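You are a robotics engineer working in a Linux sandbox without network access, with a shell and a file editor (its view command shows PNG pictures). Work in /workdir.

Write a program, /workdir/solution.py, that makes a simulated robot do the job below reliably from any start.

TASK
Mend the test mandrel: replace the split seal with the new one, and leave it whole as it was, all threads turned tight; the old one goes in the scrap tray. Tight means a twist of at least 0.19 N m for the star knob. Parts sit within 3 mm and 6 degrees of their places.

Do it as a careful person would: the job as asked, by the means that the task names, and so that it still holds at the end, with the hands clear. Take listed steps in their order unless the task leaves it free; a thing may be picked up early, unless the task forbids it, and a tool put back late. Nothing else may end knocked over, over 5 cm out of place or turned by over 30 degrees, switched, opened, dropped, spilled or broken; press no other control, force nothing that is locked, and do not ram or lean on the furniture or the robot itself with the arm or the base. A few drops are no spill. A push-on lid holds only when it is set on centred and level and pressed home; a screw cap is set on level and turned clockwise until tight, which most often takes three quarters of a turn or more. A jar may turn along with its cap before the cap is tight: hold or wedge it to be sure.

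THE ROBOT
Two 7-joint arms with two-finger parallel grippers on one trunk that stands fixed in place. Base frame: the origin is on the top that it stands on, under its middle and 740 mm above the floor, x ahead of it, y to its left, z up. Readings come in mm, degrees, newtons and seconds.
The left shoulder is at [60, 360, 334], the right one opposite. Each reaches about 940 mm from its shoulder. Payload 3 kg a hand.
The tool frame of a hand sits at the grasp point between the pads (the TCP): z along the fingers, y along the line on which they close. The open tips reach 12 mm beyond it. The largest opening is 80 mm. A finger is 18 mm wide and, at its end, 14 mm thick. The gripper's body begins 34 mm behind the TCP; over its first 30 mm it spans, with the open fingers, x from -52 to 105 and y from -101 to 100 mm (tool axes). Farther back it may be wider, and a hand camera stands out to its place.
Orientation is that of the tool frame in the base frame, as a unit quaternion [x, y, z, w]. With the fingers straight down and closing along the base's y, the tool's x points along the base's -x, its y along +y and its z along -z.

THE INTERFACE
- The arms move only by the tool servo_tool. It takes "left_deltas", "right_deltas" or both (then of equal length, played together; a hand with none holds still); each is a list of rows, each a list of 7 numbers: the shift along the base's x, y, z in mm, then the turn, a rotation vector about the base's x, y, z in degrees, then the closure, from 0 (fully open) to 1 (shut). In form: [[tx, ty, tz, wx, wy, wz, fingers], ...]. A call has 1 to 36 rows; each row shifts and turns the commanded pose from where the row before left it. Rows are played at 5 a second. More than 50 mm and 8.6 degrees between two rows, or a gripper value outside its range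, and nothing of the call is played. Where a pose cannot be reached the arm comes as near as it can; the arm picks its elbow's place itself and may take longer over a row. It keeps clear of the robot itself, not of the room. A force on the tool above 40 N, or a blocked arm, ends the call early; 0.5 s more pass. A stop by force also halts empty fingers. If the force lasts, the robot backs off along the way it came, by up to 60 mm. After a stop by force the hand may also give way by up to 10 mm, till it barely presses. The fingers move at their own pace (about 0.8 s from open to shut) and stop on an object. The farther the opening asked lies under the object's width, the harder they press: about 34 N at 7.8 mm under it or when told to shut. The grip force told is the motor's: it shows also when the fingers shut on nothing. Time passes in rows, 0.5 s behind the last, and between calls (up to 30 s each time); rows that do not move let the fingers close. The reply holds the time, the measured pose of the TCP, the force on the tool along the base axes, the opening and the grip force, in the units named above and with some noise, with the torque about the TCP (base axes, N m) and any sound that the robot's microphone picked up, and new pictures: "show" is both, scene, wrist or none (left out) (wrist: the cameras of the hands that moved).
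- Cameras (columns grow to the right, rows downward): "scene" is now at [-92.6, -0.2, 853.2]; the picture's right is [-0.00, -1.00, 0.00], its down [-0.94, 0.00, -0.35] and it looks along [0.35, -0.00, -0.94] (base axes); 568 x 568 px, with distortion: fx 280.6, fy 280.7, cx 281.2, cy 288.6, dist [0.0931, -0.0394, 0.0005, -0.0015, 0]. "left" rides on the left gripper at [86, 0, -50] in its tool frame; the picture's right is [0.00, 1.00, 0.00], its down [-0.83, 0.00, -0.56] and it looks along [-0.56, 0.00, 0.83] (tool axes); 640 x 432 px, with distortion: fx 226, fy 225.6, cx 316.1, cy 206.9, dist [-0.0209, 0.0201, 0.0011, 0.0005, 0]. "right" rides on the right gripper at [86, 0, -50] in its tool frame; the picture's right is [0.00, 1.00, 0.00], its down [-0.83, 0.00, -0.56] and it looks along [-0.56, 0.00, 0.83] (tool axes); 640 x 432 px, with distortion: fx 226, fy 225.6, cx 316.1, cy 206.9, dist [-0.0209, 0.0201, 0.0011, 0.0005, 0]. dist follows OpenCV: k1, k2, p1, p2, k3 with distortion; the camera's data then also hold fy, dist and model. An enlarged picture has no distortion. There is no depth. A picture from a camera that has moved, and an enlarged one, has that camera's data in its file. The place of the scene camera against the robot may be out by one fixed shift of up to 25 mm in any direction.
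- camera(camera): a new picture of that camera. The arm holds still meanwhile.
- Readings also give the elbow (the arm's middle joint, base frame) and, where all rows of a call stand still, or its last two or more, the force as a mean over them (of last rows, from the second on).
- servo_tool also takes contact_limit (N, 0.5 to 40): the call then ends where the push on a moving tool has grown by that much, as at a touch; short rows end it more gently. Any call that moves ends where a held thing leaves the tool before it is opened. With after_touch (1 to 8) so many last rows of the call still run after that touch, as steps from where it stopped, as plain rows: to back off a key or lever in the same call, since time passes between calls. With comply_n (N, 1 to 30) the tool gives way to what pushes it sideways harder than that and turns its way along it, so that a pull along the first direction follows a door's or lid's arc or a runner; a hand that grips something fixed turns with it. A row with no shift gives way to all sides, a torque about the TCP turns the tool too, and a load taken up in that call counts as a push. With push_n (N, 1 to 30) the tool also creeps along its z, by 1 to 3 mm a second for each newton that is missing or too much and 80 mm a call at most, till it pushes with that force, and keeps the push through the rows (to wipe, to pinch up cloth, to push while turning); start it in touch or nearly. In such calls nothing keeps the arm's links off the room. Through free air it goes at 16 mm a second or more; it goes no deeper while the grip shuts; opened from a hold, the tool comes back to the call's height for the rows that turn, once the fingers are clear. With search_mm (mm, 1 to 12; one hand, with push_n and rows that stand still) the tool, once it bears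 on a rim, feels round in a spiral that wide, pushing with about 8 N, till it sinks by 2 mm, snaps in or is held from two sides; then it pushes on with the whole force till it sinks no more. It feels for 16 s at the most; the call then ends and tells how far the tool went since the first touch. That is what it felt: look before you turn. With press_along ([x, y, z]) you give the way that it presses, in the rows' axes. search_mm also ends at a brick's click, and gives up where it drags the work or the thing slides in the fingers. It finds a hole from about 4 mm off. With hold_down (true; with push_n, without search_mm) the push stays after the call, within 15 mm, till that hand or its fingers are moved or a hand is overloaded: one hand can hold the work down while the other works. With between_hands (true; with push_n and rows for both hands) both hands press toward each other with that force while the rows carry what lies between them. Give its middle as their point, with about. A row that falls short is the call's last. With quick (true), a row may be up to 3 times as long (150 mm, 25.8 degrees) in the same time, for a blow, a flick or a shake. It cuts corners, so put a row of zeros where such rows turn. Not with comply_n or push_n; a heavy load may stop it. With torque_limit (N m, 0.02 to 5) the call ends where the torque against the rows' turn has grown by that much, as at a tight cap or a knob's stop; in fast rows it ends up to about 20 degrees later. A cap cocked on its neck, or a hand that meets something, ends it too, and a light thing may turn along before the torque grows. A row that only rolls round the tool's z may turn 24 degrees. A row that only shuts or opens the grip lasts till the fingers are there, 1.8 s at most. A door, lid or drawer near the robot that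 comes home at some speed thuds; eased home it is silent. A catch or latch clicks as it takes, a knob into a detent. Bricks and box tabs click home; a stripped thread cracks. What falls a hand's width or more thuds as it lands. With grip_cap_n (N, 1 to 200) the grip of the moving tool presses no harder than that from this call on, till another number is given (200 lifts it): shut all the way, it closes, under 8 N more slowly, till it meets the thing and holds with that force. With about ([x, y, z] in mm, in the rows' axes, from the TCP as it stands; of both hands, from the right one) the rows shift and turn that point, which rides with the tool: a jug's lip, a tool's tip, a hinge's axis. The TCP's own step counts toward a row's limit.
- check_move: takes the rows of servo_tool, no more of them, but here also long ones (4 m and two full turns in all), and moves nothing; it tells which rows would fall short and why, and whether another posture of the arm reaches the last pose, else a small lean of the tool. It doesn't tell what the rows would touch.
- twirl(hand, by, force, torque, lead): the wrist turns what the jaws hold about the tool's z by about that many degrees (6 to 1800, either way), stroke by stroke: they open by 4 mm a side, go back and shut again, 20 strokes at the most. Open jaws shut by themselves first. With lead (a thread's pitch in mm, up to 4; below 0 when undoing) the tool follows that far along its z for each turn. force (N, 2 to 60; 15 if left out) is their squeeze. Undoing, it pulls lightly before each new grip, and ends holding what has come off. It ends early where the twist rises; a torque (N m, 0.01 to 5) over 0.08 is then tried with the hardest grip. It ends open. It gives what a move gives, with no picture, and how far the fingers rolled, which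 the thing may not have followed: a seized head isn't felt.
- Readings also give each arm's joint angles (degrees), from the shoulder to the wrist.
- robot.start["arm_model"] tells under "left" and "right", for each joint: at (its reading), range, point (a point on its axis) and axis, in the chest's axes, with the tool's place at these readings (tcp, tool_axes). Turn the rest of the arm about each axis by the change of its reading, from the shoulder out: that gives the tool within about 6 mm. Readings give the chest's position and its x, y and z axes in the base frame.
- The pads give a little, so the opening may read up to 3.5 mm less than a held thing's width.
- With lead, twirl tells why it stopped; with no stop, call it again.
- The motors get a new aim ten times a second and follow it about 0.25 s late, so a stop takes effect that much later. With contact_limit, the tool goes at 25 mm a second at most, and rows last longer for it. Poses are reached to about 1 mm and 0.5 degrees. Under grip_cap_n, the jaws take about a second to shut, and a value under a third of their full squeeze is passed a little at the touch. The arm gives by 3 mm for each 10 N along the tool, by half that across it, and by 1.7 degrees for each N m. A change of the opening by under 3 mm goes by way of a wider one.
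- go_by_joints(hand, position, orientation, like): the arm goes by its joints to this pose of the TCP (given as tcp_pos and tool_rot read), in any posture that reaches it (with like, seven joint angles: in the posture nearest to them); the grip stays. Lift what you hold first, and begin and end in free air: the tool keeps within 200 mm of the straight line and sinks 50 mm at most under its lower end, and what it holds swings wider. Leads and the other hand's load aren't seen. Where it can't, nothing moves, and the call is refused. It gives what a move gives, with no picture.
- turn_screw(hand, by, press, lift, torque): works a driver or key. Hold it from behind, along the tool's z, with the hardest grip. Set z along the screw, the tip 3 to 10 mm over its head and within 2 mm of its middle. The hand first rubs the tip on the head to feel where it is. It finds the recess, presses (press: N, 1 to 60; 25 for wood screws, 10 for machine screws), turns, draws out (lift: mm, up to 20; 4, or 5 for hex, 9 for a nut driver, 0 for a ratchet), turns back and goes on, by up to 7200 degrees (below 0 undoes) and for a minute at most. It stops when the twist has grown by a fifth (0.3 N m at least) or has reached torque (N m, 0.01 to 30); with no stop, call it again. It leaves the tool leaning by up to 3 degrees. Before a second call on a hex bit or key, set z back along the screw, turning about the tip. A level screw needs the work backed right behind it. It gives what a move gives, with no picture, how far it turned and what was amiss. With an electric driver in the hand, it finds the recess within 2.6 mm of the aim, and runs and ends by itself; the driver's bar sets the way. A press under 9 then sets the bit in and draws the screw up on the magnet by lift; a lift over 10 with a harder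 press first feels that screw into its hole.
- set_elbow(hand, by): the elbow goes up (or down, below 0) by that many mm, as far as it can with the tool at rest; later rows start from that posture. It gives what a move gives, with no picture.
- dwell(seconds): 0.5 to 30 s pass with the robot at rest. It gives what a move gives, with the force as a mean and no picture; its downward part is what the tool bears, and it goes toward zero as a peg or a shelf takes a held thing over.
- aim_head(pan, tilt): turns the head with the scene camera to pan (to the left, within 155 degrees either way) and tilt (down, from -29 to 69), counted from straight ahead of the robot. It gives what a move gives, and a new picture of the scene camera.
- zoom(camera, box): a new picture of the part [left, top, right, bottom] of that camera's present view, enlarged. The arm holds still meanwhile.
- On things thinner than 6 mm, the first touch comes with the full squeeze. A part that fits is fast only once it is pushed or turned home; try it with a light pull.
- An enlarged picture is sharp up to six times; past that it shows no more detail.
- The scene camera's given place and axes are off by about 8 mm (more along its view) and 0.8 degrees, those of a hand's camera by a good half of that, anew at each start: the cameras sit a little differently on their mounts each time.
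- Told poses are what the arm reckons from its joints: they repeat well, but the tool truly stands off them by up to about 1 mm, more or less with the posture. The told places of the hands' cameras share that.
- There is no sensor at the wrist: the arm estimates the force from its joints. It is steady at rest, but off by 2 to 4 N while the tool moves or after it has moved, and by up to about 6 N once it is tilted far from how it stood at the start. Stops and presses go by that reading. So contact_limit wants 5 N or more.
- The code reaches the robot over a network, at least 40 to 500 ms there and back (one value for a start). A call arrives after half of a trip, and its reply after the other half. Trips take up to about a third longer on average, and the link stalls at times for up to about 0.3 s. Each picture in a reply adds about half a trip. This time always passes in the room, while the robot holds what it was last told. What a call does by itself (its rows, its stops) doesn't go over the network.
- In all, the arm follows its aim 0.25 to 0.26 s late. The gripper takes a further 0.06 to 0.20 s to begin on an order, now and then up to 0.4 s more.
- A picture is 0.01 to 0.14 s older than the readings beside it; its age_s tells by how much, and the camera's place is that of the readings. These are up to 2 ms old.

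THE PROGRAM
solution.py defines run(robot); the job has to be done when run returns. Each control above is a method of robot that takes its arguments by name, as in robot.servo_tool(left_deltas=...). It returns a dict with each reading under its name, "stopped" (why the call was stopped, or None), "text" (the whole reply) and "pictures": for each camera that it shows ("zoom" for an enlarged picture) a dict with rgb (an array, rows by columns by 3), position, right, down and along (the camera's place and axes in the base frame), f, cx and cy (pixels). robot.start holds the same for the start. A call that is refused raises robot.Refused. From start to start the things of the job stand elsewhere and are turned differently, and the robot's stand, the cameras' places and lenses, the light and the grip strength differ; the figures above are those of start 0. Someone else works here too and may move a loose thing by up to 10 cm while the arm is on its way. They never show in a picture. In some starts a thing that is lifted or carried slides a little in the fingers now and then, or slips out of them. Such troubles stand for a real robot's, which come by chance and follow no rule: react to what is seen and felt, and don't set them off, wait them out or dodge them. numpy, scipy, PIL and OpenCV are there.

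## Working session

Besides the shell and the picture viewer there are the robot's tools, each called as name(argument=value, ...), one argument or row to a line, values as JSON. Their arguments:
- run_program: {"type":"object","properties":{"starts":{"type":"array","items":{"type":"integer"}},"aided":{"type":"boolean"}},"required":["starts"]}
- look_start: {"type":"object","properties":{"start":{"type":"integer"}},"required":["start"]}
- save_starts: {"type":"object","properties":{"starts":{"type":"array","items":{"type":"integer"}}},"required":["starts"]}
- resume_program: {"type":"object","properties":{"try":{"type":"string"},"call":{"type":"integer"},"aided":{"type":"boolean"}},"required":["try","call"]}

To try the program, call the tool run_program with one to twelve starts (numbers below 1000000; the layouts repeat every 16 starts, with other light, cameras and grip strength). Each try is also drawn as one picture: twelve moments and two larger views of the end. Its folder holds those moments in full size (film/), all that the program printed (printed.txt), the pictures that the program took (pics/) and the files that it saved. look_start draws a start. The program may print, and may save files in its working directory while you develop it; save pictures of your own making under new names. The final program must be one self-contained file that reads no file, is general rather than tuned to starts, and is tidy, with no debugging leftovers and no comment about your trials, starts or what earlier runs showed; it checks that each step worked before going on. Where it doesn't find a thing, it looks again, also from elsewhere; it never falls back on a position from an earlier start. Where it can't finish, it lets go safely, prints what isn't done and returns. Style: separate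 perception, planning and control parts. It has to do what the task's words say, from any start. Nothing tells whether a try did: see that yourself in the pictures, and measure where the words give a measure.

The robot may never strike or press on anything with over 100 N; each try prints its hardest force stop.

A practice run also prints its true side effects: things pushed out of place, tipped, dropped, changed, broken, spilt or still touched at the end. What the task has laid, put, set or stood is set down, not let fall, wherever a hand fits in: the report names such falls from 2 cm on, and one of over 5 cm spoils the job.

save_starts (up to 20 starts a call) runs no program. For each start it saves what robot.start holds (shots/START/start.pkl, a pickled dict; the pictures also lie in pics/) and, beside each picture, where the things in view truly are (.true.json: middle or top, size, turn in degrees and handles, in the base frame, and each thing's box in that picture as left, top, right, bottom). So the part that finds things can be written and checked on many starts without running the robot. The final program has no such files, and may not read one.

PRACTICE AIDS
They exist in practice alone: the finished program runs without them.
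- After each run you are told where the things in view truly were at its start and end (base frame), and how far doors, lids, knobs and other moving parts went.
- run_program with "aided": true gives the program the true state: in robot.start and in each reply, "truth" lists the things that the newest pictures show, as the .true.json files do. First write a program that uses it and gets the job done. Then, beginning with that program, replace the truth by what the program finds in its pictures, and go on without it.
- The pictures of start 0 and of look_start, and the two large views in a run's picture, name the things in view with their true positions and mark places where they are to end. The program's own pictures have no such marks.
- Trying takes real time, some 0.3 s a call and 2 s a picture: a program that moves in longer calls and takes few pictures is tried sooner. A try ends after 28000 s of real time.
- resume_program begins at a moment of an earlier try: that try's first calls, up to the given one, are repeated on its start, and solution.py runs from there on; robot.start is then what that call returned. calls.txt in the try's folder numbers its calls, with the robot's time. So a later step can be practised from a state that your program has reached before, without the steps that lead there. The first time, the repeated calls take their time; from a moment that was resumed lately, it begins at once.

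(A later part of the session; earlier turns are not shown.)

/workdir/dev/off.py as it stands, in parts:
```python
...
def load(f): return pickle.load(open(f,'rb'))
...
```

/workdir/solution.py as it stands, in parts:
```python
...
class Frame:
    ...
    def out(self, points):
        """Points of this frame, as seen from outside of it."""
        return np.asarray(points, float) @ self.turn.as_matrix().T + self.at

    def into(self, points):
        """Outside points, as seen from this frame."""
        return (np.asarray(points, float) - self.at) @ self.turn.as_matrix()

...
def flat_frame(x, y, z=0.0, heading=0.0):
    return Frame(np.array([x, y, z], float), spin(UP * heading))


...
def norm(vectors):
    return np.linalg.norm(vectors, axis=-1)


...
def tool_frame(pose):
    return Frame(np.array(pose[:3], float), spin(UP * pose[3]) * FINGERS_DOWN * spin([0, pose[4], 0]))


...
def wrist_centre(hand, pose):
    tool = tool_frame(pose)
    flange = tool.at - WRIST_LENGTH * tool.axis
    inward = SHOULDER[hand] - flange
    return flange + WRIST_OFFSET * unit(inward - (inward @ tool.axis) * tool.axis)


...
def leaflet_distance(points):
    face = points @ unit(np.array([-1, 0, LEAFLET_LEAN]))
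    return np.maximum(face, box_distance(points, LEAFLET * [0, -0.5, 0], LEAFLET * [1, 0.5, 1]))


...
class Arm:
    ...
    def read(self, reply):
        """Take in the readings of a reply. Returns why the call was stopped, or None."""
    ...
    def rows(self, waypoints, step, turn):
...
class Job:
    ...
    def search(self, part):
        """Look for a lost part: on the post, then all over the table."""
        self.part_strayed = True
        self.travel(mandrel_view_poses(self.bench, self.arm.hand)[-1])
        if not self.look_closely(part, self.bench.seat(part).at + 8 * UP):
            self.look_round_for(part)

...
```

```bash
cd /workdir && cat src/2planning.py
```

```text
# ======================================================================================
# Planning
# A pose of a hand is [x, y, z, yaw, pitch]: fingers down, turned by yaw (which is not
# wrapped, so that it tells how far the wrist is wound up), then leaned about the line on
# which the fingers close. A pitch above 0 lifts the hand's camera.
# ======================================================================================

WRIST_RANGE = (-200.0, 110.0)
WRIST_LENGTH, WRIST_OFFSET = 207.0, 88.0
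FOLDED_REACH, FULL_REACH = 218.0, 700.0  # from the shoulder to the wrist
CAMERA_DOWN = 34.0                       # the pitch at which the camera looks straight down
PITCHES = (0, -10, 10, -18, 20, 32, 42)
HOVER = 42.0
STROKE = 24.0                            # how far a hemmed-in part is shifted
PINCH_OPENING = 25.0                     # of the fingers when they go down on both sides of a wall
TRAY_DOUBT = 3.0                         # by how much the seen place of a tray may be off
SURVEY_ROUNDS = 3
HIGH = 400.0                             # a height of the TCP that clears all things on the table


def tool_frame(pose):
    return Frame(np.array(pose[:3], float), spin(UP * pose[3]) * FINGERS_DOWN * spin([0, pose[4], 0]))


def shifted(pose, shift):
    return np.asarray(pose, float) + np.append(shift, [0, 0])


def at_height(pose, z):
    return shifted(pose, UP * (z - pose[2]))


def steps_along(start, waypoints, step, turn):
    """The poses on straight lines through waypoints, at most so many mm and degrees apart."""
    poses = [np.asarray(start, float)]
    for waypoint in waypoints:
        change = np.asarray(waypoint, float) - poses[-1]
        count = int(max(1, np.ceil(norm(change[:3]) / step), np.ceil(norm(change[3:]) / turn)))
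        poses.extend(np.linspace(poses[-1], waypoint, count + 1)[1:])
    return poses[1:]


def wrist_angle(hand, pose):
    """About what the arm's last joint reads at a pose."""
    return SIDE[hand] * (pose[3] - bearing(pose[:3] - SHOULDER[hand]))


def yaw_for_wrist(hand, point, angle):
    return bearing(point[:3] - SHOULDER[hand]) + SIDE[hand] * angle


def wrist_centre(hand, pose):
    tool = tool_frame(pose)
    flange = tool.at - WRIST_LENGTH * tool.axis
    inward = SHOULDER[hand] - flange
    return flange + WRIST_OFFSET * unit(inward - (inward @ tool.axis) * tool.axis)


def within_reach(hand, pose):
    """A quick guess; the robot's own check has the last word."""
    return (FOLDED_REACH < norm(wrist_centre(hand, pose) - SHOULDER[hand]) < FULL_REACH
            and WRIST_RANGE[0] <= wrist_angle(hand, pose) <= WRIST_RANGE[1])


def reaches_upright(hand, point):
    return within_reach(hand, np.append(point, [yaw_for_wrist(hand, point, 0), 0]))


# ---- Clearance between the hand and the things round it ----

def box_surface(low, high, spacing):
    grid = np.array(list(product(*(np.linspace(a, b, int(np.ceil((b - a) / spacing)) + 1)
                                   for a, b in zip(low, high)))))
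    return grid[np.any((grid == low) | (grid == high), axis=1)]


HAND_BODY = np.vstack([box_surface((-34, -103, -105), (34, 103, -34), 24),
                       box_surface((-52, -30, -105), (106, 30, -34), 24)]
                      + [circle(55, z, 12) for z in (-135, -170, -205, -240, -275)])


def box_distance(points, low, high):
    over = np.maximum(np.subtract(low, points), points - high)
    return norm(np.maximum(over, 0)) + np.minimum(over.max(-1), 0)


def rod_distance(points, start, end, radius):
    axis = np.subtract(end, start)
    along = (points - start) @ unit(axis)
    radial = norm(points - start - along[..., None] * unit(axis))
    return box_distance(np.stack([radial, along], -1), (-radius, 0), (radius, norm(axis)))


def tray_distance(points):
    """From the walls of a tray, for points in its frame."""
    core = TRAY[:2] / 2 - TRAY_CORNER
    outside = box_distance(points[..., :2], -core, core) - TRAY_CORNER
    return box_distance(np.stack([outside, points[..., 2]], -1), (-TRAY_WALL, 0), (0, TRAY[2]))


def leaflet_distance(points):
    face = points @ unit(np.array([-1, 0, LEAFLET_LEAN]))
    return np.maximum(face, box_distance(points, LEAFLET * [0, -0.5, 0], LEAFLET * [1, 0.5, 1]))


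def things_distance(bench, points, wanted=None, column=True):
    """From the walls and all on the table, but for a wanted part and, if so told, the mandrel's column."""
    local = bench.mandrel.into(points)
    distances = [box_distance(local, PLATE * [-0.5, -0.5, 0], PLATE * [0.5, 0.5, 1]),
                 box_distance(points - bench.mandrel.at, *HOSE), -box_distance(points, *WORKSPACE)]
    if column:
        distances += [rod_distance(local, (0, 0, 0), UP * bench.stack_height(), NEW_SEAL.radius),
                      rod_distance(local, (0, 0, 0), UP * STUD_TOP, POST_RADIUS + 6)]
    if bench.leaflet:
        distances.append(leaflet_distance(bench.leaflet.into(points)))
    distances += [tray_distance(tray.into(points)) - TRAY_DOUBT for tray in bench.trays.values()]
    for part, frame in bench.parts.items():
        if part is not wanted and not bench.on_post(frame.at):
            top = UP * part.height / 2
            distances.append(rod_distance(frame.into(points), -top, top, part.radius))
    return np.min(distances)


def robot_distance(points):
    return np.min([box_distance(points, *box) for box in BODY_BOXES]
                  + [rod_distance(points, *rod) for rod in BODY_RODS])


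def finger_points(opening):
    """Points on the fingers; round their very ends they lie closer together than a tray's wall is thick."""
    boxes = finger_boxes(opening)
    ends = [np.insert(box_surface(low[:2], high[:2], 1.5), 2, low[2], axis=1) for low, high in boxes[:2]]
    return np.vstack([box_surface(low, high, 8) for low, high in boxes] + ends)


def hover_over(bench, goal):
    """The pose over a goal from which the hand looks at it and goes straight down."""
    if bench.on_post(goal):
        return at_height(goal, max(goal[2] + 32, STUD_TOP + 30))
    return shifted(goal, UP * HOVER)


def room_at(bench, hand, pose, fingers, wanted):
    """How much room the hand has at a pose, up to what is ample; None if it has too little."""
    if not within_reach(hand, pose):
        return None
    tool = tool_frame(pose)
    body, column = tool.out(HAND_BODY), not bench.on_post(pose)
    room = min(things_distance(bench, body, wanted, column) - 3, body[:, 2].min() * 2 - 6,
               things_distance(bench, tool.out(fingers), wanted, column) * 3 + 1.5)
    own_room = robot_distance(body)
    return min(room, 25) + min(own_room, 35) / 3 if room > 0 and own_room > -15 else None


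def best_poses(bench, hand, options, part, opening, yaw_now):
    """Rank (pose, cost) options by room and cost; of very like ones only the best is kept."""
    fingers = finger_points(opening)
    scored = [(room_at(bench, hand, pose, fingers, part), cost, pose) for pose, cost in options]
    ranked = sorted(((room - cost - abs(pose[3] - yaw_now) / 20, pose) for room, cost, pose in scored
                     if room is not None), key=lambda entry: -entry[0])
    kept = []
    for _, pose in ranked:
        if all(abs(pose[3] - other[3]) > 14 or abs(pose[4] - other[4]) > 4 for other in kept):
            kept.append(pose)
    return kept


# ---- Where to grip and where to put ----

def yaws_round(hand, point, spacing):
    return yaw_for_wrist(hand, point, np.arange(WRIST_RANGE[0] + 5, WRIST_RANGE[1], spacing))


def tip_depth(pitch):
    """How far the lowest edge of a finger is under the TCP."""
    return 12 * np.cos(np.radians(pitch)) + 9 * abs(np.sin(np.radians(pitch)))


def off_floor(bench, pose):
    """A pose, raised if need be till the fingertips are just clear of what is under them."""
    return at_height(pose, max(pose[2], bench.floor(pose[:3]) + tip_depth(pose[4]) + 1.6))


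def grip_pose(bench, part, yaw, pitch, lift):
    frame = bench.parts[part]
    if abs(frame.axis[2]) > 0.97 and (frame.axis[2] > 0 or part is not KNOB):
        point = frame.at + UP * part.grip_height
    else:
        point = frame.out(UP * (KNOB_UPPER_EDGE / 2 if part is KNOB else 0))
    return off_floor(bench, np.append(point + UP * lift, [yaw, pitch]))


def gripped(part, frame, tool):
    """How a part will lie in a hand once the fingers have shut on it."""
    held = frame.seen_from(tool)
    across = held.out(rim_points(part))[:, 1]
    return Load(part, Frame(held.at - [0, (across.min() + across.max()) / 2, 0], held.turn))


def grip_lifts(part, frame):
    """By how much a grip may be raised to clear what stands beside a part."""
    if not frame.is_flat:
        return [0, 4, 8, 12]
    if part is KNOB:  # by its upper edge or, if it is upside down, by its hub
        return [0, 11, 15.8] if frame.tilt < 90 else [0, 20, 25.5]
    return [0]


def grip_poses(bench, hand, part, yaw_now):
    """Poses from which a part can be gripped, best first; a leaning part may have to be taken askew."""
    frame = bench.parts[part]
    if not frame.is_flat:
        choices = bearing(frame.axis) + np.arange(-540, 541, 18), PITCHES, grip_lifts(part, frame)
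    elif bench.on_post(frame.at):
        choices = [post_yaw(bench, hand)], [0], [0]
    else:
        choices = yaws_round(hand, frame.at, 5), PITCHES, grip_lifts(part, frame)
    options = []
    for yaw, pitch, lift in product(*choices):
        pose = grip_pose(bench, part, yaw, pitch, lift)
        load = gripped(part, frame, tool_frame(pose))
        awkwardness = abs(load.level_pitch) / 2 + min(8 * load.roll, 100)
        if load.upturned:
            awkwardness += 40 if load.passable else 80
        options.append((pose, awkwardness + lift ** 3 / 16))
    return best_poses(bench, hand, options, part, part.opening, yaw_now)


def dips_into_hole(frame, pose):
    return abs(tool_frame(pose).into(frame.at)[1]) < PINCH_OPENING / 2 + 14


def stroke(frame, pose):
    """The shift that the fingers give a part from a pose: they draw it by its wall, or else push it."""
    tool = tool_frame(pose)
    toward_part = tool.turn.apply([0.0, np.sign(tool.into(frame.at)[1]), 0.0])
    return STROKE * (-toward_part if dips_into_hole(frame, pose) else toward_part)


def stroke_poses(bench, hand, part, yaw_now):
    """Poses from which a hemmed-in part is shifted to where it can be gripped, best first.

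    One finger stands behind the part to push it or, leaned, dips into its hole to pinch its wall.
    """
    frame, options = bench.parts[part], []
    girth, grip = circle(part.radius, 0) + frame.at, frame.at + UP * part.grip_height
    gripping, stroking = finger_points(part.opening), finger_points(PINCH_OPENING)
    # A touch: the pitch, how far the TCP stands ahead of the part, and the height of the fingertips.
    behind = -part.radius - PINCH_OPENING / 2 - 17
    touches = [(pitch, behind, bench.floor(frame.at) + 3) for pitch in PITCHES]
    if part is not KNOB and frame.is_flat:
        touches += [(pitch, PINCH_OPENING / 2 + 7, frame.at[2] + part.height / 2 - 2.5 - abs(pitch) / 10)
                    for pitch in PITCHES if abs(pitch) > 15]
    for way in circle(1, 0, 24):
        gaps = [things_distance(bench, girth + way * length, part) for length in np.linspace(0, STROKE, 4)]
        grips = min(gaps[1:]) > min(gaps[0], 0) and sum(
            room_at(bench, hand, np.append(grip + way * STROKE, [yaw, pitch]), gripping, part) is not None
            for yaw in yaws_round(hand, grip, 15) for pitch in (0, 20))
        for (pitch, ahead, z), turn in product(touches, range(-450, 451, 180)) if grips else ():
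            attitude = [bearing(way) + turn, pitch]
            wedge = tool_frame([0, 0, 0, *attitude]).out([-pitch / 5, 0, 12])  # the middle of what dips
            pose = at_height(np.append(frame.at + way * ahead - wedge, attitude), z + tip_depth(pitch))
            if room_at(bench, hand, shifted(pose, way * STROKE), stroking, part) is not None:
                options.append((pose, -grips - abs(pitch) / 2 * (ahead > 0)))
    return best_poses(bench, hand, options, part, PINCH_OPENING, yaw_now)


def post_yaw(bench, hand):
    """The yaw for all work on the post: it leaves the wrist room to turn both ways."""
    return yaw_for_wrist(hand, bench.mandrel.at, -50)


def taking_pose(hand, giver, offered):
    """The pose that grips a held-up knob from above, with the fingers between those of the giver."""
    point = offered.at + UP * KNOB.grip_height
    easy = yaw_for_wrist(hand, point, -45)
    return np.append(point, [easy + wrap(giver.heading + 90 - easy, 180), 0])


def carrying_pose(load, point, yaw, pitch):
    """The pose that brings the middle of a load to a point."""
    return np.append(point - tool_frame([0, 0, 0, yaw, pitch]).out(load.frame.at), [yaw, pitch])


def laying_pose(bench, load, spot, yaw, pitch):
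    """The pose at which a load bears on what lies under a spot, or comes as near as the fingers let it."""
    turn = tool_frame([0, 0, 0, yaw, pitch]).turn * load.frame.turn
    height = bench.floor(spot) - turn.apply(rim_points(load.part))[:, 2].min()
    return off_floor(bench, carrying_pose(load, np.append(spot[:2], height - 1), yaw, pitch))


def leaves_square_grip(bench, hand, load, pose):
    """Whether a load that is left leaning at a pose can be gripped across its diameter."""
    yaws = bearing((tool_frame(pose) * load.frame).axis) + np.arange(-360, 361, 180)
    fingers = finger_points(load.part.opening)
    rooms = (room_at(bench, hand, np.append(pose[:3], [yaw, 0]), fingers, load.part) for yaw in yaws)
    return any(room is not None and room > 22 for room in rooms)


def laying_poses(bench, hand, load, spot, yaw_now):
    """Poses that lay a load down on a spot, as level as may be; best first."""
    level = load.level_pitch
    pitches = [level] if PITCHES[3] - 2 < level < PITCHES[-2] + 2 else [p for p in PITCHES if p * level > 0]
    options = [(laying_pose(bench, load, spot, yaw, pitch), 3 * abs(pitch - level))
               for yaw in yaws_round(hand, spot, 10) for pitch in pitches]
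    if load.askew:
        options = [option for option in options if leaves_square_grip(bench, hand, load, option[0])]
    return best_poses(bench, hand, options, load.part, load.part.opening, yaw_now)


def spot_cost(bench, hands, part, spot):
    """How ill a spot suits for laying a part aside; infinite where there is no room or reach."""
    point = np.append(spot[:2], 8.0)[None]
    gap = min(things_distance(bench, point) - part.radius, robot_distance(point) - 68,
              *(norm((frame.at - spot)[:2]) - 63 for frame in bench.parts.values()))
    reaches = {hand: norm((spot - shoulder)[:2]) for hand, shoulder in SHOULDER.items()}
    if (gap < 13 or covers(bench.trays[SCRAP_TRAY], TRAY, spot) or min(reaches.values()) < 200
            or not all(338 < reaches[hand] < 730 for hand in hands)):
        return np.inf
    cramped = max(0, 110 - leaflet_distance(bench.leaflet.into(spot))) if bench.leaflet else 0
    folded = sum(max(0, 400 - reaches[hand]) for hand in hands)
    tries = sum(other is part and norm((place - spot)[:2]) < 40 for other, place in bench.tried)
    return (norm(spot - bench.mandrel.at) + 2 * folded + 1.5 * cramped + 20 * max(0, 22 - gap)
            + 200 * (bench.floor(spot) > 0) + 150 * tries)


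def free_spots(bench, hands, part):
    """Spots where a part can wait and that all these hands reach, best first."""
    spots = [np.array([x, y, 0.0]) for x in range(120, 450, 10) for y in range(-340, 341, 10)]
    costs = [spot_cost(bench, hands, part, spot) for spot in spots]
    offered = []
    for index in np.argsort(costs)[:np.isfinite(costs).sum()]:
        if all(norm(spots[index] - other) > 25 for other in offered):
            offered.append(spots[index])
    return offered


def scrap_spots(bench):
    """Spots in the scrap tray where nothing lies."""
    spots = bench.trays[SCRAP_TRAY].out([[0.0, y, 0.0] for y in (0, 20, -20, 34, -34)])
    return [spot for spot in spots
            if all(norm((frame.at - spot)[:2]) > 56 for frame in bench.parts.values())]


# ---- Bringing a tray back ----

def is_displaced(tray, home):
    return norm(tray.at - home.at) > 25 or abs(wrap(tray.heading - home.heading, 90)) > 15


def homeward_pose(pose, tray, home):
    """Where a hand that has hold of a tray at a pose must go to bring the tray home."""
    turn = wrap(home.heading - tray.heading, 90)
    return np.append(home.at + spin(UP * turn).apply(pose[:3] - tray.at), [pose[3] + turn, pose[4]])


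def wall_poses(bench, hand, name, home, yaw_now):
    """Poses that pinch the middle of a tray's wall and leave room to draw it home, best first."""
    tray, options = bench.trays[name], []
    around = replace(bench, trays={other: frame for other, frame in bench.trays.items() if other != name})
    fingers = finger_points(PINCH_OPENING)
    for outward, turn in product(circle(1, 0, 4), range(-450, 451, 180)):
        wall = tray.out(outward * (TRAY - TRAY_WALL) / 2 + UP * (TRAY[2] - 1))
        pose = np.append(wall, [bearing(wall - tray.at) + turn, 0])
        if room_at(around, hand, homeward_pose(pose, tray, home), fingers, OLD_SEAL) is not None:
            options.append((pose, 0.0))
    return best_poses(around, hand, options, None, PINCH_OPENING, yaw_now)


# ---- Routes ----

def route_is_clear(bench, start, route, tips):
    """Whether the hand keeps its distance along a route; near the two ends it may be closer."""
    def clearance(pose):
        return things_distance(bench, tool_frame(pose).out(np.vstack([HAND_BODY, tips])))

    def keeps(margin, poses):
        return all(clearance(pose) >= min(margin, norm((pose - start)[:3]) / 4 - 4,
                                          norm((pose - route[-1])[:3]) / 4 + 2) for pose in poses)

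    drawing_back, onward = steps_along(start, route[:1], 15, 10), steps_along(route[0], route[1:], 15, 10)
    return keeps(min(12, clearance(start) - 1), drawing_back) and keeps(12, onward)


def routes(bench, hand, start, end, opening, load):
    """Clear routes to a pose, short and low ones first; the last waypoint but one is over the end."""
    tips = finger_points(opening)
    if load:
        tips = np.vstack([tips, load.frame.out(rim_points(load.part)[::4])])
    heights = (145, 145), (100, 145), (145, 100), (175, 175), (320, 320)
    middle = [205, -50 * SIDE[hand], 190]
    detours = [[], [np.append(middle, start[3:]), np.append(middle, end[3:])]]

    def drawn_back(pose, z):
        axis = tool_frame(pose).axis
        return shifted(pose, axis * max(z - pose[2], 0) / axis[2])

    for (leaving, arriving), detour in product(heights, detours):
        route = [drawn_back(start, leaving), *detour, drawn_back(end, arriving), end]
        if route_is_clear(bench, start, route, tips):
            yield route


def survey_poses(hand, round_number):
    """Poses from which the hand's camera looks down on the table; each round looks from elsewhere."""
    places = (((300, -60, HIGH), (300, 170, HIGH)), ((360, 230, HIGH), (370, -230, HIGH)),
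              ((230, 60, HIGH - 40), (380, 40, HIGH + 40)))[round_number]
    return [np.array([x, -SIDE[hand] * y, z, 0, CAMERA_DOWN]) for x, y, z in places]


def second_look_poses(hand, pose):
    """Poses from which the camera sees what is under the hand from another side."""
    poses = [at_height(pose, max(pose[2], 150)) + [0, 0, 0, turn, 0] for turn in (70, -70, 0)]
    return [pose for pose in poses if within_reach(hand, pose)]


def mandrel_view_poses(bench, hand):
    """Poses from which a hand's camera sees the mandrel from several sides."""
    over = bench.mandrel.at + UP * 165
    if reaches_upright(hand, over):
        return [np.append(over, [post_yaw(bench, hand) + SIDE[hand] * turn, 0]) for turn in (90, -90, 0)]
    outward = unit((over - SHOULDER[hand]) * [1, 1, 0])
    return [np.append(over + 60 * outward + 50 * UP, [yaw_for_wrist(hand, over, turn), CAMERA_DOWN])
            for turn in (25, -25)]
```

```bash
cd /workdir && grep -n "LEAFLET" src/0head.py src/1perception.py | head -20; cat dev/leaf.py; cat dev/lg.sh; ls; ls tries 2>/dev/null | tail -30
```

```text
src/0head.py:61:LEAFLET = np.array([193.0, 420.0, 265.0])
src/0head.py:62:LEAFLET_LEAN = 0.555  # how far its face falls back for each mm of height
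src/1perception.py:119:    half = LEAFLET[1] / 2
src/1perception.py:123:    inside = np.column_stack([(z - gap * out_z) * LEAFLET_LEAN, y - gap * out_y, z - gap * out_z])
src/1perception.py:124:    return inside, np.column_stack([z * LEAFLET_LEAN + gap * out_z, y + gap * out_y, z])
src/1perception.py:219:    half, top = LEAFLET[1] / 2 + 2, LEAFLET[2] + 4
src/1perception.py:221:                        for x, z in ((0, 0), (top * LEAFLET_LEAN, top), (LEAFLET[0], 0))])
import pickle,glob,sys,numpy as np
for d in sorted(sum((glob.glob('runs/'+a+'*') for a in sys.argv[1:]),[])):
    last=None
    for f in sorted(glob.glob(d+'/p[0-9]*.pkl')):
        p=pickle.load(open(f,'rb')); t=[x for x in p['truth'] if 'leaflet' in x['name']]
        if not t: continue
        c=np.array(t[0]['centre']); n=int(f[-7:-4])
        if last is not None and np.abs(c-last[1]).max()>1.5: print(d[5:],last[0],'->',n,(c-last[1])[:2],last[2],last[3].round(),'->',p['state']['hand'],p['tcp'].round())
        last=(n,c,p['state']['hand'],p['tcp'])
#!/bin/sh
# lg.sh RUN from to [all]
awk -v a=$2 -v b=$3 '$1>=a && $1<=b' runs/$1/log.txt | if [ -n "$4" ]; then cat; else grep -v -E '^ *[0-9]+ +[0-9.]+ +(servo|dwell).*\]  $|zoom|camera|find_route|> (use|move|approach|release)'; fi | sed -e 's/  */ /g; s/\[ /[/g; s/the force on the tool changed by as much as was asked.*/TOUCH/; s/contact_limit/cl/' | cut -c1-${W:-190}
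build.sh
dev
mont.py
pics
runs
shots
solution.py
src
src_v1
src_v2
src_v3
src_v4
src_v5
src_v6
src_v7
start0
```

```bash
cd /workdir && cat src/0head.py
```

```text
"""Replace the split seal of the port test mandrel.

The star knob and the pressure ring are taken off and laid aside, the split seal is laid in the
scrap tray, and the new seal, the ring and the knob go back on; the knob is then turned tight.

The file has four parts: perception (pictures to places), planning (places to hand poses and
routes), control (moves of the robot), and the job that ties them together.
Units are mm, degrees and newtons, in the base frame unless said otherwise.
"""
from contextlib import suppress
from dataclasses import dataclass, field, replace
from itertools import chain, islice, product

import cv2
import numpy as np
from scipy.optimize import least_squares
from scipy.spatial.transform import Rotation

# ======================================================================================
# The things of the job and the robot's build
# ======================================================================================


@dataclass(frozen=True)
class Part:
    """A round part of the mandrel: its size and colour, and where it belongs."""
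    name: str
    radius: float
    height: float
    grip_height: float  # of the TCP over the part's middle when it is held
    warmth: tuple       # range of log(R / B)
    greenness: tuple    # range of log(G * G / (R * B))
    seat: float         # height of its middle on the whole mandrel

    @property
    def opening(self):
        """How far the fingers are opened to go round it."""
        return 2 * self.radius + 7


KNOB = Part("star knob", 23.0, 26.0, 4.0, (-0.10, 0.32), (-0.10, 0.16), 109.0)
RING = Part("pressure ring", 23.0, 14.0, 7.4, (0.27, 3.0), (0.05, 3.0), 88.0)
OLD_SEAL = Part("split seal", 27.0, 16.0, 6.4, (0.23, 0.95), (-0.17, 0.11), 73.0)
NEW_SEAL = Part("new seal", 27.0, 16.0, 6.4, (0.75, 3.0), (-3.0, -0.10), 73.0)

KNOB_LOBES = 6
KNOB_RADII = (22.8, 20.8, 19.3)                # from the tip of a lobe to the hollow beside it
KNOB_UPPER_EDGE, KNOB_UNDERSIDE = 11.2, -0.5   # heights over the knob's middle
KNOB_HUB_RADIUS = 11.8
THREAD_PITCH = 1.5
POST_RADIUS, STUD_TOP = 10.0, 109.0
KNOB_ON_STUD = 118.5                           # the height of its middle where the thread begins
TIGHT = 0.19                                   # N m
PLATE = np.array([120.0, 150.0, 15.0])
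BOLTS = np.array([[x, y, 17.5] for x in (-46.6, 46.6) for y in (-61.5, 61.5)])
BOLT_RADIUS = 5.0
HOSE = ((0, -6, 0), (88, 6, 29))               # a box round it, from the foot of the mandrel's axis
SCRAP_TRAY, SEAL_TRAY = "scrap tray", "seal tray"  # the yellow one and the white one
TRAY = np.array([130.0, 150.0, 22.0])
TRAY_WALL, TRAY_FLOOR, TRAY_CORNER = 3.0, 4.0, 12.0
LEAFLET = np.array([193.0, 420.0, 265.0])
LEAFLET_LEAN = 0.555  # how far its face falls back for each mm of height

SIDE = {"left": 1.0, "right": -1.0}
SHOULDER = {hand: np.array([60.0, 360.0 * side, 334.0]) for hand, side in SIDE.items()}
FINGERS_DOWN = Rotation.from_quat([0.0, 1.0, 0.0, 0.0])
FULL_OPENING = 80.0
GRIPPER_COLOUR = np.array([1.03, 1.0, 0.92])
UP = np.array([0.0, 0.0, 1.0])
WORKSPACE = ((-200, -700, -200), (625, 700, 1200))  # the hands keep within this box, off the walls
# The fixed body of the robot: boxes as (low corner, high corner), rods as (end, end, radius).
BODY_BOXES = [((-95, 265, 0), (90, 455, 100)), ((-95, -455, 0), (90, -265, 100)),
              ((-100, -27, 90), (85, 27, 122))]
BODY_RODS = [((60, 360, 0), (60, 360, 70), 75), ((60, -360, 0), (60, -360, 70), 75),
             ((60, 360, 0), (60, 360, 334), 62), ((60, -360, 0), (60, -360, 334), 62),
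             ((0, 0, 0), (0, 0, 50), 55), ((10, 0, 120), (-130, 0, 800), 22)]


class Trouble(Exception):
    """A step did not work; it may be tried again."""


class NoWay(Trouble):
    """The hand cannot get to where it is wanted."""


@dataclass
class Frame:
    """A position and an orientation."""
    at: np.ndarray
    turn: Rotation

    def out(self, points):
        """Points of this frame, as seen from outside of it."""
        return np.asarray(points, float) @ self.turn.as_matrix().T + self.at

    def into(self, points):
        """Outside points, as seen from this frame."""
        return (np.asarray(points, float) - self.at) @ self.turn.as_matrix()

    def __mul__(self, inner):
        return Frame(self.out(inner.at), self.turn * inner.turn)

    def seen_from(self, other):
        return Frame(other.into(self.at), other.turn.inv() * self.turn)

    @property
    def axis(self):
        return self.turn.apply(UP)

    @property
    def tilt(self):
        return float(np.degrees(np.arccos(np.clip(self.axis[2], -1, 1))))

    @property
    def is_flat(self):
        """Whether it lies level, either way up."""
        return abs(self.axis[2]) > 0.99

    @property
    def heading(self):
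        return bearing(self.turn.apply([1.0, 0.0, 0.0]))


def spin(vector):
    """The turn about a vector by as many degrees as it is long."""
    return Rotation.from_rotvec(np.array(vector, float), degrees=True)


def flat_frame(x, y, z=0.0, heading=0.0):
    return Frame(np.array([x, y, z], float), spin(UP * heading))


def bearing(vector):
    return float(np.degrees(np.arctan2(vector[1], vector[0])))


def wrap(angle, period=360.0):
    return (angle + period / 2) % period - period / 2


def norm(vectors):
    return np.linalg.norm(vectors, axis=-1)


def unit(vectors):
    return vectors / np.maximum(norm(vectors), 1e-9)[..., None]


def corners(low, high):
    return np.array(list(product(*zip(low, high))), float)


def finger_boxes(opening):
    """The two tips, then the two stems, in the tool frame."""
    half = opening / 2
    return [((-9, half, -12), (9, half + 14, 12)), ((-9, -half - 14, -12), (9, -half, 12)),
            ((-11, half + 4, -40), (11, half + 28, -12)),
            ((-11, -half - 28, -40), (11, -half - 4, -12))]


def circle(radius, z, count=48):
    angle = np.linspace(0, 2 * np.pi, count, endpoint=False)
    return np.column_stack([radius * np.cos(angle), radius * np.sin(angle), np.zeros(count) + z])


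def knob_radius(points):
    """How far the knob reaches out in the direction of each point."""
    angle = np.degrees(np.arctan2(points[:, 1], points[:, 0]))
    return np.interp(abs(wrap(angle, 360 / KNOB_LOBES)), np.linspace(0, 180 / KNOB_LOBES, 3), KNOB_RADII)


def rims(part):
    """The edge loops of a part in its own frame, each with the way (up or down) its flat side faces."""
    half = part.height / 2
    if part is not KNOB:
        bevel = 0.3
        return [(circle(part.radius - bevel, way * (half - bevel), 96), way) for way in (1, -1)]
    radius = knob_radius(circle(1, 0, 96))
    return [(circle(radius, KNOB_UPPER_EDGE, 96), 1), (circle(radius, KNOB_UNDERSIDE, 96), -1),
            (circle(KNOB_HUB_RADIUS, -half), -1)]


def rim_points(part):
    return np.vstack([loop for loop, _ in rims(part)])


@dataclass
class Bench:
    """What is known about the things on the table."""
    mandrel: Frame = None
    leaflet: Frame = None                      # at the middle of its front foot edge
    trays: dict = field(default_factory=dict)  # name -> Frame
    parts: dict = field(default_factory=dict)  # Part -> Frame, for those that are not held
    tried: list = field(default_factory=list)  # (Part, place) where it was laid to be gripped anew

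    def floor(self, point):
        """The height of what lies under a point."""
        if covers(self.mandrel, PLATE, point):
            return PLATE[2]
        return TRAY_FLOOR if any(covers(tray, TRAY, point) for tray in self.trays.values()) else 0.0

    def floors_near(self, point, part):
        """The heights of all that a part near a point may rest on, other parts included."""
        tops = {frame.at[2] + other.height / 2 for other, frame in self.parts.items()
                if other is not part and not self.on_post(frame.at) and norm((frame.at - point)[:2]) < 30}
        return sorted(tops | {self.floor(point + offset) for offset in circle(14, 0, 8)})

    def seat(self, part):
        return self.mandrel * flat_frame(0, 0, part.seat)

    def on_post(self, point):
        return norm(point[:2] - self.mandrel.at[:2]) < 20 and point[2] > 60

    def stack(self):
        """The parts on the mandrel's post, from the bottom up."""
        return sorted((part for part, frame in self.parts.items() if self.on_post(frame.at)),
                      key=lambda part: part.seat)

    def stack_height(self):
        tops = [self.parts[part].at[2] + part.height / 2 for part in self.stack()]
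        return max(tops, default=NEW_SEAL.seat - NEW_SEAL.height / 2)

    def column_height(self):
        return max(STUD_TOP, self.stack_height())


@dataclass
class Load:
    """A part in the fingers, with its pose in the tool frame."""
    part: Part
    frame: Frame

    @property
    def level_pitch(self):
        """The pitch of the hand at which it is most nearly level, either way up."""
        return wrap(bearing((-self.frame.axis[2], self.frame.axis[0])), 180)

    @property
    def roll(self):
        """By how much it leans toward one of the fingers, which no pitch makes up for."""
        return float(np.degrees(np.arcsin(min(abs(self.frame.axis[1]), 1.0))))

    @property
    def askew(self):
        """Whether the fingers hold it by its edges rather than across its diameter."""
        return self.roll > 12

    @property
    def upturned(self):
        """Whether it is the knob, held with its hub toward the palm."""
        return self.part is KNOB and self.frame.axis[2] > 0

    @property
    def passable(self):
        """Whether it lies square enough for the other hand to take it."""
        return abs(self.level_pitch) < 8 and not self.askew

    @property
    def width(self):
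        """How wide it is where the fingers hold it squarely."""
        by_hub = self.upturned and self.frame.at[2] > 12
        return 2 * (KNOB_HUB_RADIUS if by_hub else self.part.radius)


def covers(frame, size, point, inset=0.0):
    """Whether a point lies over a block of some size."""
    return bool(np.all(abs(frame.into(point)[:2]) < size[:2] / 2 - inset))
```

```bash
cd /workdir && ls runs | tail -70 | tr '\n' ' '; echo; python3 dev/leaf.py 035 036 037 | head -30; head -30 runs/037_start26/log.txt | cut -c1-220; ls runs/037_start26 | head -20; ls runs/039_start218; head -20 runs/039_start218/calls.txt | cut -c1-250
```

```text
031_start130 031_start131 031_start144 032_start0 032_start10 032_start12 032_start13 032_start15 032_start3 032_start4 032_start8 033_start103 033_start115 033_start116 033_start117 033_start118 033_start120 033_start123 033_start124 033_start125 033_start126 033_start127 033_start160 034_start120 035_start0 035_start10 035_start12 035_start13 035_start15 035_start2 035_start5 035_start8 036_start0 036_start1 036_start11 036_start14 036_start16 036_start24 036_start26 036_start3 036_start4 036_start6 036_start7 036_start9 037_start17 037_start18 037_start21 037_start22 037_start26 037_start27 037_start28 037_start29 037_start31 037_start32 037_start40 037_start42 038_start28 039_start208 039_start209 039_start210 039_start211 039_start212 039_start213 039_start214 039_start215 039_start216 039_start217 039_start218 039_start219 040_start6 
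035_start13 70 -> 83 [4. 1.] right [371.  82. 152.] -> right [232. 211. 146.]
036_start4 66 -> 79 [ 2. -1.] right [195. 182. 139.] -> right [195. 182. 165.]
037_start26 72 -> 78 [10.  2.] right [379. 249.  56.] -> right [379. 247.  56.]
037_start32 97 -> 113 [11. -3.] right [193. 142.  74.] -> right [300. -60. 401.]
037_start42 128 -> 134 [ 3. -2.] right [390. 280.  57.] -> right [391. 280.  56.]
   1    2.6     servo l 9  [504.2 360.1 616.6] [-0.   0.1 -0.1] F [-1.8  0.5 -1.3] Tz 0.05 w 80.0 0.0 q [  2 -15  -2  92   0 102   0]  
   2    5.2     go_by l 0 {'like': [70.0, 0.0, -70.0, 58.0, 0.0, 122.0, 0.0]} [512.5 360.4 716.6] [-0.3 -0.  -0.2] F [ 0.1  2.5 -1.6] Tz 0.0 w 80.0 0.1 q [ 60   0 -61  58   0 122   0]  
   3    8.4     servo r 13  [299.  -59.8 399.3] [ 0.2 33.9  0.2] F [-3.  -0.2 -1.2] Tz -0.07 w 80.0 0.0 q [ 25 -16  13 124  23  99  35]  
   3    8.4 > survey ((mandrel), (leaflet))
   4    8.4     camera {'camera': 'right'}
   6   10.7     servo r 7  [299.8 170.3 399.5] [ 0.3 34.   0.1] F [-2.6 -0.2  1. ] Tz -0.09 w 80.0 0.0 q [36 16 24 90 22 94 57]  
   7   10.7     camera {'camera': 'right'}
   7   10.7 = find_leaflet () <[295.2 -39.    0. ] tilt 0.0 head 0> 
   7   10.7 = find_plate () <[194.8  27.5   0. ] tilt 0.0 head 0> 
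   7   10.7 = find_tray (True) <[ 194.2 -225.4    0. ] tilt 0.0 head 1> 
   7   10.7 = find_tray (False) <[264.2 290.4   0. ] tilt 0.0 head -27> 
   9   16.1     servo r 11  [194.3  28.3 165.5] [30.7  0.   0.4] F [-1.4 -0.2  0.6] Tz 0.05 w 80.0 0.1 q [ 41  -6  31 154   7  31  35]  
  10   16.1     zoom {'camera': 'right', 'box': [216, 59, 415, 288]}
  12   22.2     servo r 26  [194.3  28.6 164.9] [-149.3    0.     0. ] F [-1.5  0.3  0.6] Tz -0.15 w 80.0 0.1 q [  54   -6   18  154    3   32 -142]  
  13   22.2     zoom {'camera': 'right', 'box': [219, 59, 419, 289]}
  15   26.0     servo r 14  [194.4  28.3 165.2] [120.7  -0.1   0.1] F [-2.8  1.9 -0.6] Tz -0.08 w 80.0 0.0 q [ 47  -6  25 154   5  32 -53]  
  16   26.0     zoom {'camera': 'right', 'box': [227, 49, 416, 287]}
  16   26.0 = calibrate (star knob) ([ 1.6 -0.6  8.  -0.1  0.2  0.1], <[195.9  31.3   0. ] tilt 0.0 head -0>)  TRUE [195.0, 30.0, 109.0] tilt 0
  16   26.0 > withdraw ()
  18   31.3     servo r 19  [300.6 -58.7 399.3] [-0.2 34.1  0.1] F [-3.7  2.4 -1.5] Tz -0.04 w 80.0 0.2 q [ 27 -15  12 124  23  98  35]  
  18   31.3 > survey ((scrap tray, new seal), (leaflet, seal tray))
  19   31.3     camera {'camera': 'right'}
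  21   33.6     servo r 7  [299.6 172.2 399.4] [-0.  34.1 -0.1] F [-3.1  1.8 -1.7] Tz 0.01 w 80.0 0.1 q [37 17 22 89 22 94 57]  
  22   33.6     camera {'camera': 'right'}
  22   33.6 = find_leaflet () <[296.4 -35.5   0. ] tilt 0.0 head 0> 
  22   33.6 = find_tray (True) <[ 195.2 -218.2    0. ] tilt 0.0 head 0> 
  22   33.6 = find_tray (False) <[264.8 290.8   0. ] tilt 0.0 head -27> 
  22   33.6 = find_part (new seal) <[241.  308.2  12.1] tilt 0.0 head 4>  TRUE [240.0, 307.0, 12.0] tilt 0
  22   33.6 > move (star knob, method)
  22   33.6 > pick (star knob, [195.9  31.3 109. ])
calls.txt
film
film.png
log.txt
p004.pkl
p007.pkl
p010.pkl
p013.pkl
p016.pkl
p019.pkl
p022.pkl
p026.pkl
p047.pkl
p049.pkl
p055.pkl
p059.pkl
p070.pkl
p072.pkl
p078.pkl
p089.pkl
calls.txt
film
film.png
pics
printed.txt
solution.py
1 2.4 s servo_tool
2 5.1 s go_by_joints
3 7.9 s servo_tool
4 8.0 s camera
5 8.2 s check_move
6 10.3 s servo_tool
7 10.4 s camera
8 12.6 s check_move
9 15.4 s servo_tool
10 15.6 s zoom
11 15.8 s check_move
12 21.6 s servo_tool
13 21.8 s zoom
14 22.0 s check_move
15 25.6 s servo_tool
16 25.8 s zoom
17 26.5 s check_move
18 30.9 s servo_tool
19 31.1 s camera
20 31.3 s check_move
```

```bash
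cd /workdir && cat > dev/wr.py <<'EOF'
import sys,re,glob,pickle,numpy as np
sys.path.insert(0,'/workdir')
import solution as S
from scipy.spatial.transform import Rotation as R
st=pickle.load(open('shots/0/start.pkl','rb')); AM=st['arm_model']
def chain(hand,q):
    m=AM[hand]; J=m['joints'] if 'joints' in m else None
    Rm=R.identity(); t=np.zeros(3); out=[]
    for j,a in zip(J,q):
        p=Rm.apply(j['point'])+t; ax=Rm.apply(j['axis']); out.append((p+[0,0,334],ax))
        r=R.from_rotvec(ax*np.radians(a-j['at'])); Rm=r*Rm; t=r.apply(t-p)+p
    return out
if __name__=='__main__':
    print({k:(v if k!='joints' else v[:7]) for k,v in AM['right'].items()} if len(sys.argv)<2 else '')
    for d in sorted(sum((glob.glob('runs/'+a+'*') for a in sys.argv[1:]),[])):
        try: L=open(d+'/log.txt').read().splitlines()
        except Exception: continue
        leaf=None; rows=[]
        for l in L:
            m=re.search(r'find_leaflet \(\) <\[([^\]]*)\] tilt \S+ head (\S+)>',l)
            if m and int(l.split()[0])<30: v=np.array(m[1].split(),float); leaf=S.flat_frame(v[0],v[1],0,float(m[2]))
            m=re.match(r' *(\d+) +\S+ +(servo|go_by) ([lr]) .*?\[([-\d. ]+)\] \[([-\d. ]+)\] F \[([^\]]*)\].* q \[([^\]]*)\]',l)
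            if m and leaf:
                hand={'l':'left','r':'right'}[m[3]]; pose=np.array((m[4]+' '+m[5]).split(),float); q=np.array(m[7].split(),float)
                c=chain(hand,q); w=S.wrist_centre(hand,pose)
                body=S.leaflet_distance(leaf.into(S.tool_frame(pose).out(S.HAND_BODY))).min()
                rows.append((float(S.leaflet_distance(leaf.into(w))),float(S.leaflet_distance(leaf.into(c[5][0]))),body,int(m[1]),pose.round(),m[6]))
        moved=0
        fs=sorted(glob.glob(d+'/p[0-9]*.pkl')); cs=[]
        for f in fs:
            p=pickle.load(open(f,'rb')); t=[x for x in (p.get('truth') or []) if 'leaflet' in x['name']]
            if t: cs.append(np.array(t[0]['centre']))
        if cs: moved=np.linalg.norm(cs[-1]-cs[0])
        if rows:
            r=min(rows,key=lambda r:r[0]); b=min(rows,key=lambda r:r[2])
            print(d[5:],'moved %.0f'%moved,'wrist %.0f (%.0f) body %.0f call %d'%r[:4],r[4],'| min body %.0f call %d'%(b[2],b[3]),b[4])
EOF
python3 dev/wr.py | cut -c1-1200; python3 dev/wr.py 035 036 037
```

```text
{'at': [25.77, 4.81, 5.6, 109.38, -0.52, 65.82, 31.56], 'range': [[-164.0, 164.0], [-99.0, 99.0], [-164.0, 164.0], [6.0, 174.0], [-164.0, 164.0], [-33.0, 179.0], [-209.0, 119.0]], 'point': [[60.0, -360.0, 0.0], [60.0, -360.0, 0.0], [83.9, -348.5, 314.9], [154.0, -305.7, 308.0], [481.7, -105.3, 226.1], [481.7, -105.3, 226.1], [556.8, -59.2, 119.1]], 'axis': [[0.0, 0.0, 1.0], [-0.4348, 0.9005, 0.0], [0.0755, 0.0364, 0.9965], [-0.5202, 0.854, 0.0082], [0.7775, 0.4775, -0.4093], [-0.5234, 0.8521, -0.0002], [0.0003, 0.0, -1.0]], 'slides': [False, False, False, False, False, False, False], 'tcp': [556.8, -59.2, 19.1], 'tool_axes': [[-1.0, -0.0001, -0.0003], [-0.0001, 1.0, 0.0], [0.0003, 0.0, -1.0]]}
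Traceback (most recent call last):
  File "/workdir/dev/wr.py", line 25, in <module>
    c=chain(hand,q); w=S.wrist_centre(hand,pose)
  File "/workdir/dev/wr.py", line 9, in chain
    for j,a in zip(J,q):
               ~~~^^^^^
TypeError: 'NoneType' object is not iterable
```

```bash
cd /workdir && sed -i "s/J=m\['joints'\] if 'joints' in m else None/J=[dict(point=p,axis=a,at=t) for p,a,t in zip(m['point'],m['axis'],m['at'])]/" dev/wr.py && python3 dev/wr.py 032 035 036 037
```

```text
032_start0 moved 7 wrist 141 (150) body 83 call 76 [305. 378.  22. 100.  -0.   0.] | min body 26 call 108 [ 241. -145.   21.   -8.   -0.    0.]
032_start10 moved 0 wrist 147 (160) body 20 call 80 [285. 244.  23. -15.   0.   0.] | min body 20 call 80 [285. 244.  23. -15.   0.   0.]
032_start12 moved 0 wrist 240 (239) body 89 call 130 [219. 206.  20.   2.   0.  -0.] | min body 51 call 52 [ 272. -332.   22.  -97.   -0.    0.]
032_start13 moved 0 wrist 245 (264) body 121 call 52 [ 268. -232.   23.  -92.   -0.    0.] | min body 52 call 132 [245. 309.  20. 157.  -0.   0.]
032_start15 moved 0 wrist 197 (194) body 33 call 78 [303. 354.  22.  98.  -0.  -0.] | min body 28 call 77 [270. 317.  21.  90.  -0.   0.]
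032_start3 moved 0 wrist 216 (220) body 52 call 131 [262. 292.  21.  10.   0.  -0.] | min body 52 call 131 [262. 292.  21.  10.   0.  -0.]
032_start4 moved 0 wrist 227 (233) body 90 call 50 [ 208. -194.   23.  -13.   -0.   -0.] | min body 58 call 91 [241. -51.  20. -13.  -0.   0.]
032_start8 moved 0 wrist 220 (237) body 61 call 51 [ 284. -314.   22.  -78.   -0.    0.] | min body 38 call 72 [251. 242.  45. 118.   0.   0.]
035_start0 moved 0 wrist 187 (143) body 18 call 73 [281. 185.  33.   3. -10.  -0.] | min body 18 call 73 [281. 185.  33.   3. -10.  -0.]
035_start10 moved 0 wrist 59 (64) body 8 call 153 [391. 280.  14. 138.  -0.   0.] | min body 8 call 151 [392. 280.  20. 138.  -0.   0.]
035_start12 moved 0 wrist 260 (267) body 48 call 154 [211.  99.  14. 122.   0.  -0.] | min body 48 call 154 [211.  99.  14. 122.   0.  -0.]
035_start13 moved 4 wrist 190 (200) body 90 call 120 [246. 206. 144.  24.  42.  -0.] | min body 24 call 69 [ 371.   82.  152. -113.   42.   -0.]
035_start15 moved 0 wrist 121 (141) body 10 call 334 [296.  28.  33.  14.  32.   0.] | min body 10 call 334 [296.  28.  33.  14.  32.   0.]
035_start2 moved 0 wrist 137 (159) body 29 call 305 [304.  87.  27.   9.  32.  -0.] | min body 17 call 259 [336.  92.  14. -26.  -0.  -0.]
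035_start5 moved 0 wrist 198 (212) body 36 call 287 [316. 205.  14.   1.   0.   0.] | min body 13 call 213 [301.  29.  18. 133.   0.   0.]
035_start8 moved 0 wrist 164 (151) body 59 call 149 [435. 393.  75.   0.  -0.   0.] | min body 28 call 203 [250. 100.  18. 112.   1.  -0.]
036_start0 moved 1 wrist 179 (179) body 10 call 251 [280. 180.  15.   3. -10.  -0.] | min body 10 call 251 [280. 180.  15.   3. -10.  -0.]
036_start1 moved 0 wrist 269 (252) body 185 call 229 [ 542. -500.   65.   -1.   -0.   -0.] | min body 125 call 34 [195.  79. 114. -58.   0.   0.]
036_start11 moved 0 wrist 187 (155) body 26 call 90 [330.  33.  14. -15.  -0.   0.] | min body 2 call 173 [ 310.   30.   13. -148.   -1.    0.]
036_start14 moved 0 wrist 214 (167) body 7 call 73 [ 301.   79.   15. -134.   -0.    0.] | min body 7 call 73 [ 301.   79.   15. -134.   -0.    0.]
036_start16 moved 0 wrist 270 (230) body 75 call 33 [195.  80. 114. -57.   0.   0.] | min body 75 call 33 [195.  80. 114. -57.   0.   0.]
036_start24 moved 0 wrist 209 (227) body 22 call 414 [306. 158.  13.   1.  -0.  -0.] | min body 22 call 414 [306. 158.  13.   1.  -0.  -0.]
036_start26 moved 0 wrist 61 (48) body 7 call 123 [389. 281.  15. 138.  -0.  -0.] | min body 7 call 123 [389. 281.  15. 138.  -0.  -0.]
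036_start3 moved 0 wrist 163 (185) body 22 call 289 [298. 136.  16.  -1.  20.  -0.] | min body 14 call 150 [301.  30.  16. 143.  -0.   0.]
036_start4 moved 2 wrist 171 (175) body 28 call 211 [278.  50.  15.   2.  10.  -0.] | min body 11 call 109 [393. 368.  15. -29. -10.  -0.]
036_start6 moved 0 wrist 189 (173) body 15 call 159 [298.  97.  14.   8.  -0.   0.] | min body 15 call 159 [298.  97.  14.   8.  -0.   0.]
036_start7 moved 1 wrist 182 (208) body 29 call 77 [ 401. -247.   13.   34.    0.   -0.] | min body 16 call 349 [271. -40.  17. 146.  -0.   0.]
036_start9 moved 0 wrist 193 (209) body 32 call 170 [303. 133.  15.  -6.   0.   0.] | min body 17 call 288 [322.  21.  14.   7. -10.  -0.]
037_start17 moved 0 wrist 190 (216) body 19 call 204 [329. 125.  16. -14. -10.  -0.] | min body 13 call 51 [ 289.  190.   17. -147.    0.   -0.]
037_start18 moved 0 wrist 195 (208) body 21 call 242 [338. 101.  14. -21.   0.   0.] | min body 14 call 142 [305.  37.  14. 134.  -0.   0.]
037_start21 moved 1 wrist 189 (136) body 3 call 84 [370.  48.  22.   1. -10.  -0.] | min body 3 call 84 [370.  48.  22.   1. -10.  -0.]
037_start22 moved 0 wrist 206 (177) body 25 call 122 [281.  61.  14.  37.   0.  -0.] | min body 25 call 122 [281.  61.  14.  37.   0.  -0.]
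037_start26 moved 10 wrist 71 (70) body 11 call 385 [ 380.  250.   15. -108.   -0.    0.] | min body -8 call 358 [269. 170.  16. 119.  10.   0.]
037_start27 moved 0 wrist 208 (228) body 13 call 154 [ 300.   32.   14. -147.   -0.   -0.] | min body 13 call 154 [ 300.   32.   14. -147.   -0.   -0.]
037_start28 moved 0 wrist 166 (188) body 14 call 788 [318. -60.  16.  17.   9.  -0.] | min body 12 call 636 [301.  30.  15.  -9.  10.   0.]
037_start29 moved 1 wrist 189 (176) body 6 call 214 [ 362.  138.   21. -145.   42.    0.] | min body 6 call 214 [ 362.  138.   21. -145.   42.    0.]
037_start31 moved 0 wrist 216 (169) body 17 call 101 [271. 199.  16. -95.  -0.   0.] | min body 17 call 101 [271. 199.  16. -95.  -0.   0.]
037_start32 moved 11 wrist 124 (97) body 24 call 52 [321. 292.  17. 143.  -0.  -0.] | min body 16 call 101 [193. 142.  32.  70.  42.  -0.]
037_start40 moved 0 wrist 229 (264) body 85 call 131 [198. 211.  30. -30.  20.  -0.] | min body 27 call 51 [251.  99.  18. 113.  -0.   0.]
037_start42 moved 4 wrist 57 (41) body 14 call 131 [ 391.  280.   14. -132.   -0.   -0.] | min body 9 call 109 [180. 151.  17.  62.  42.  -0.]
```

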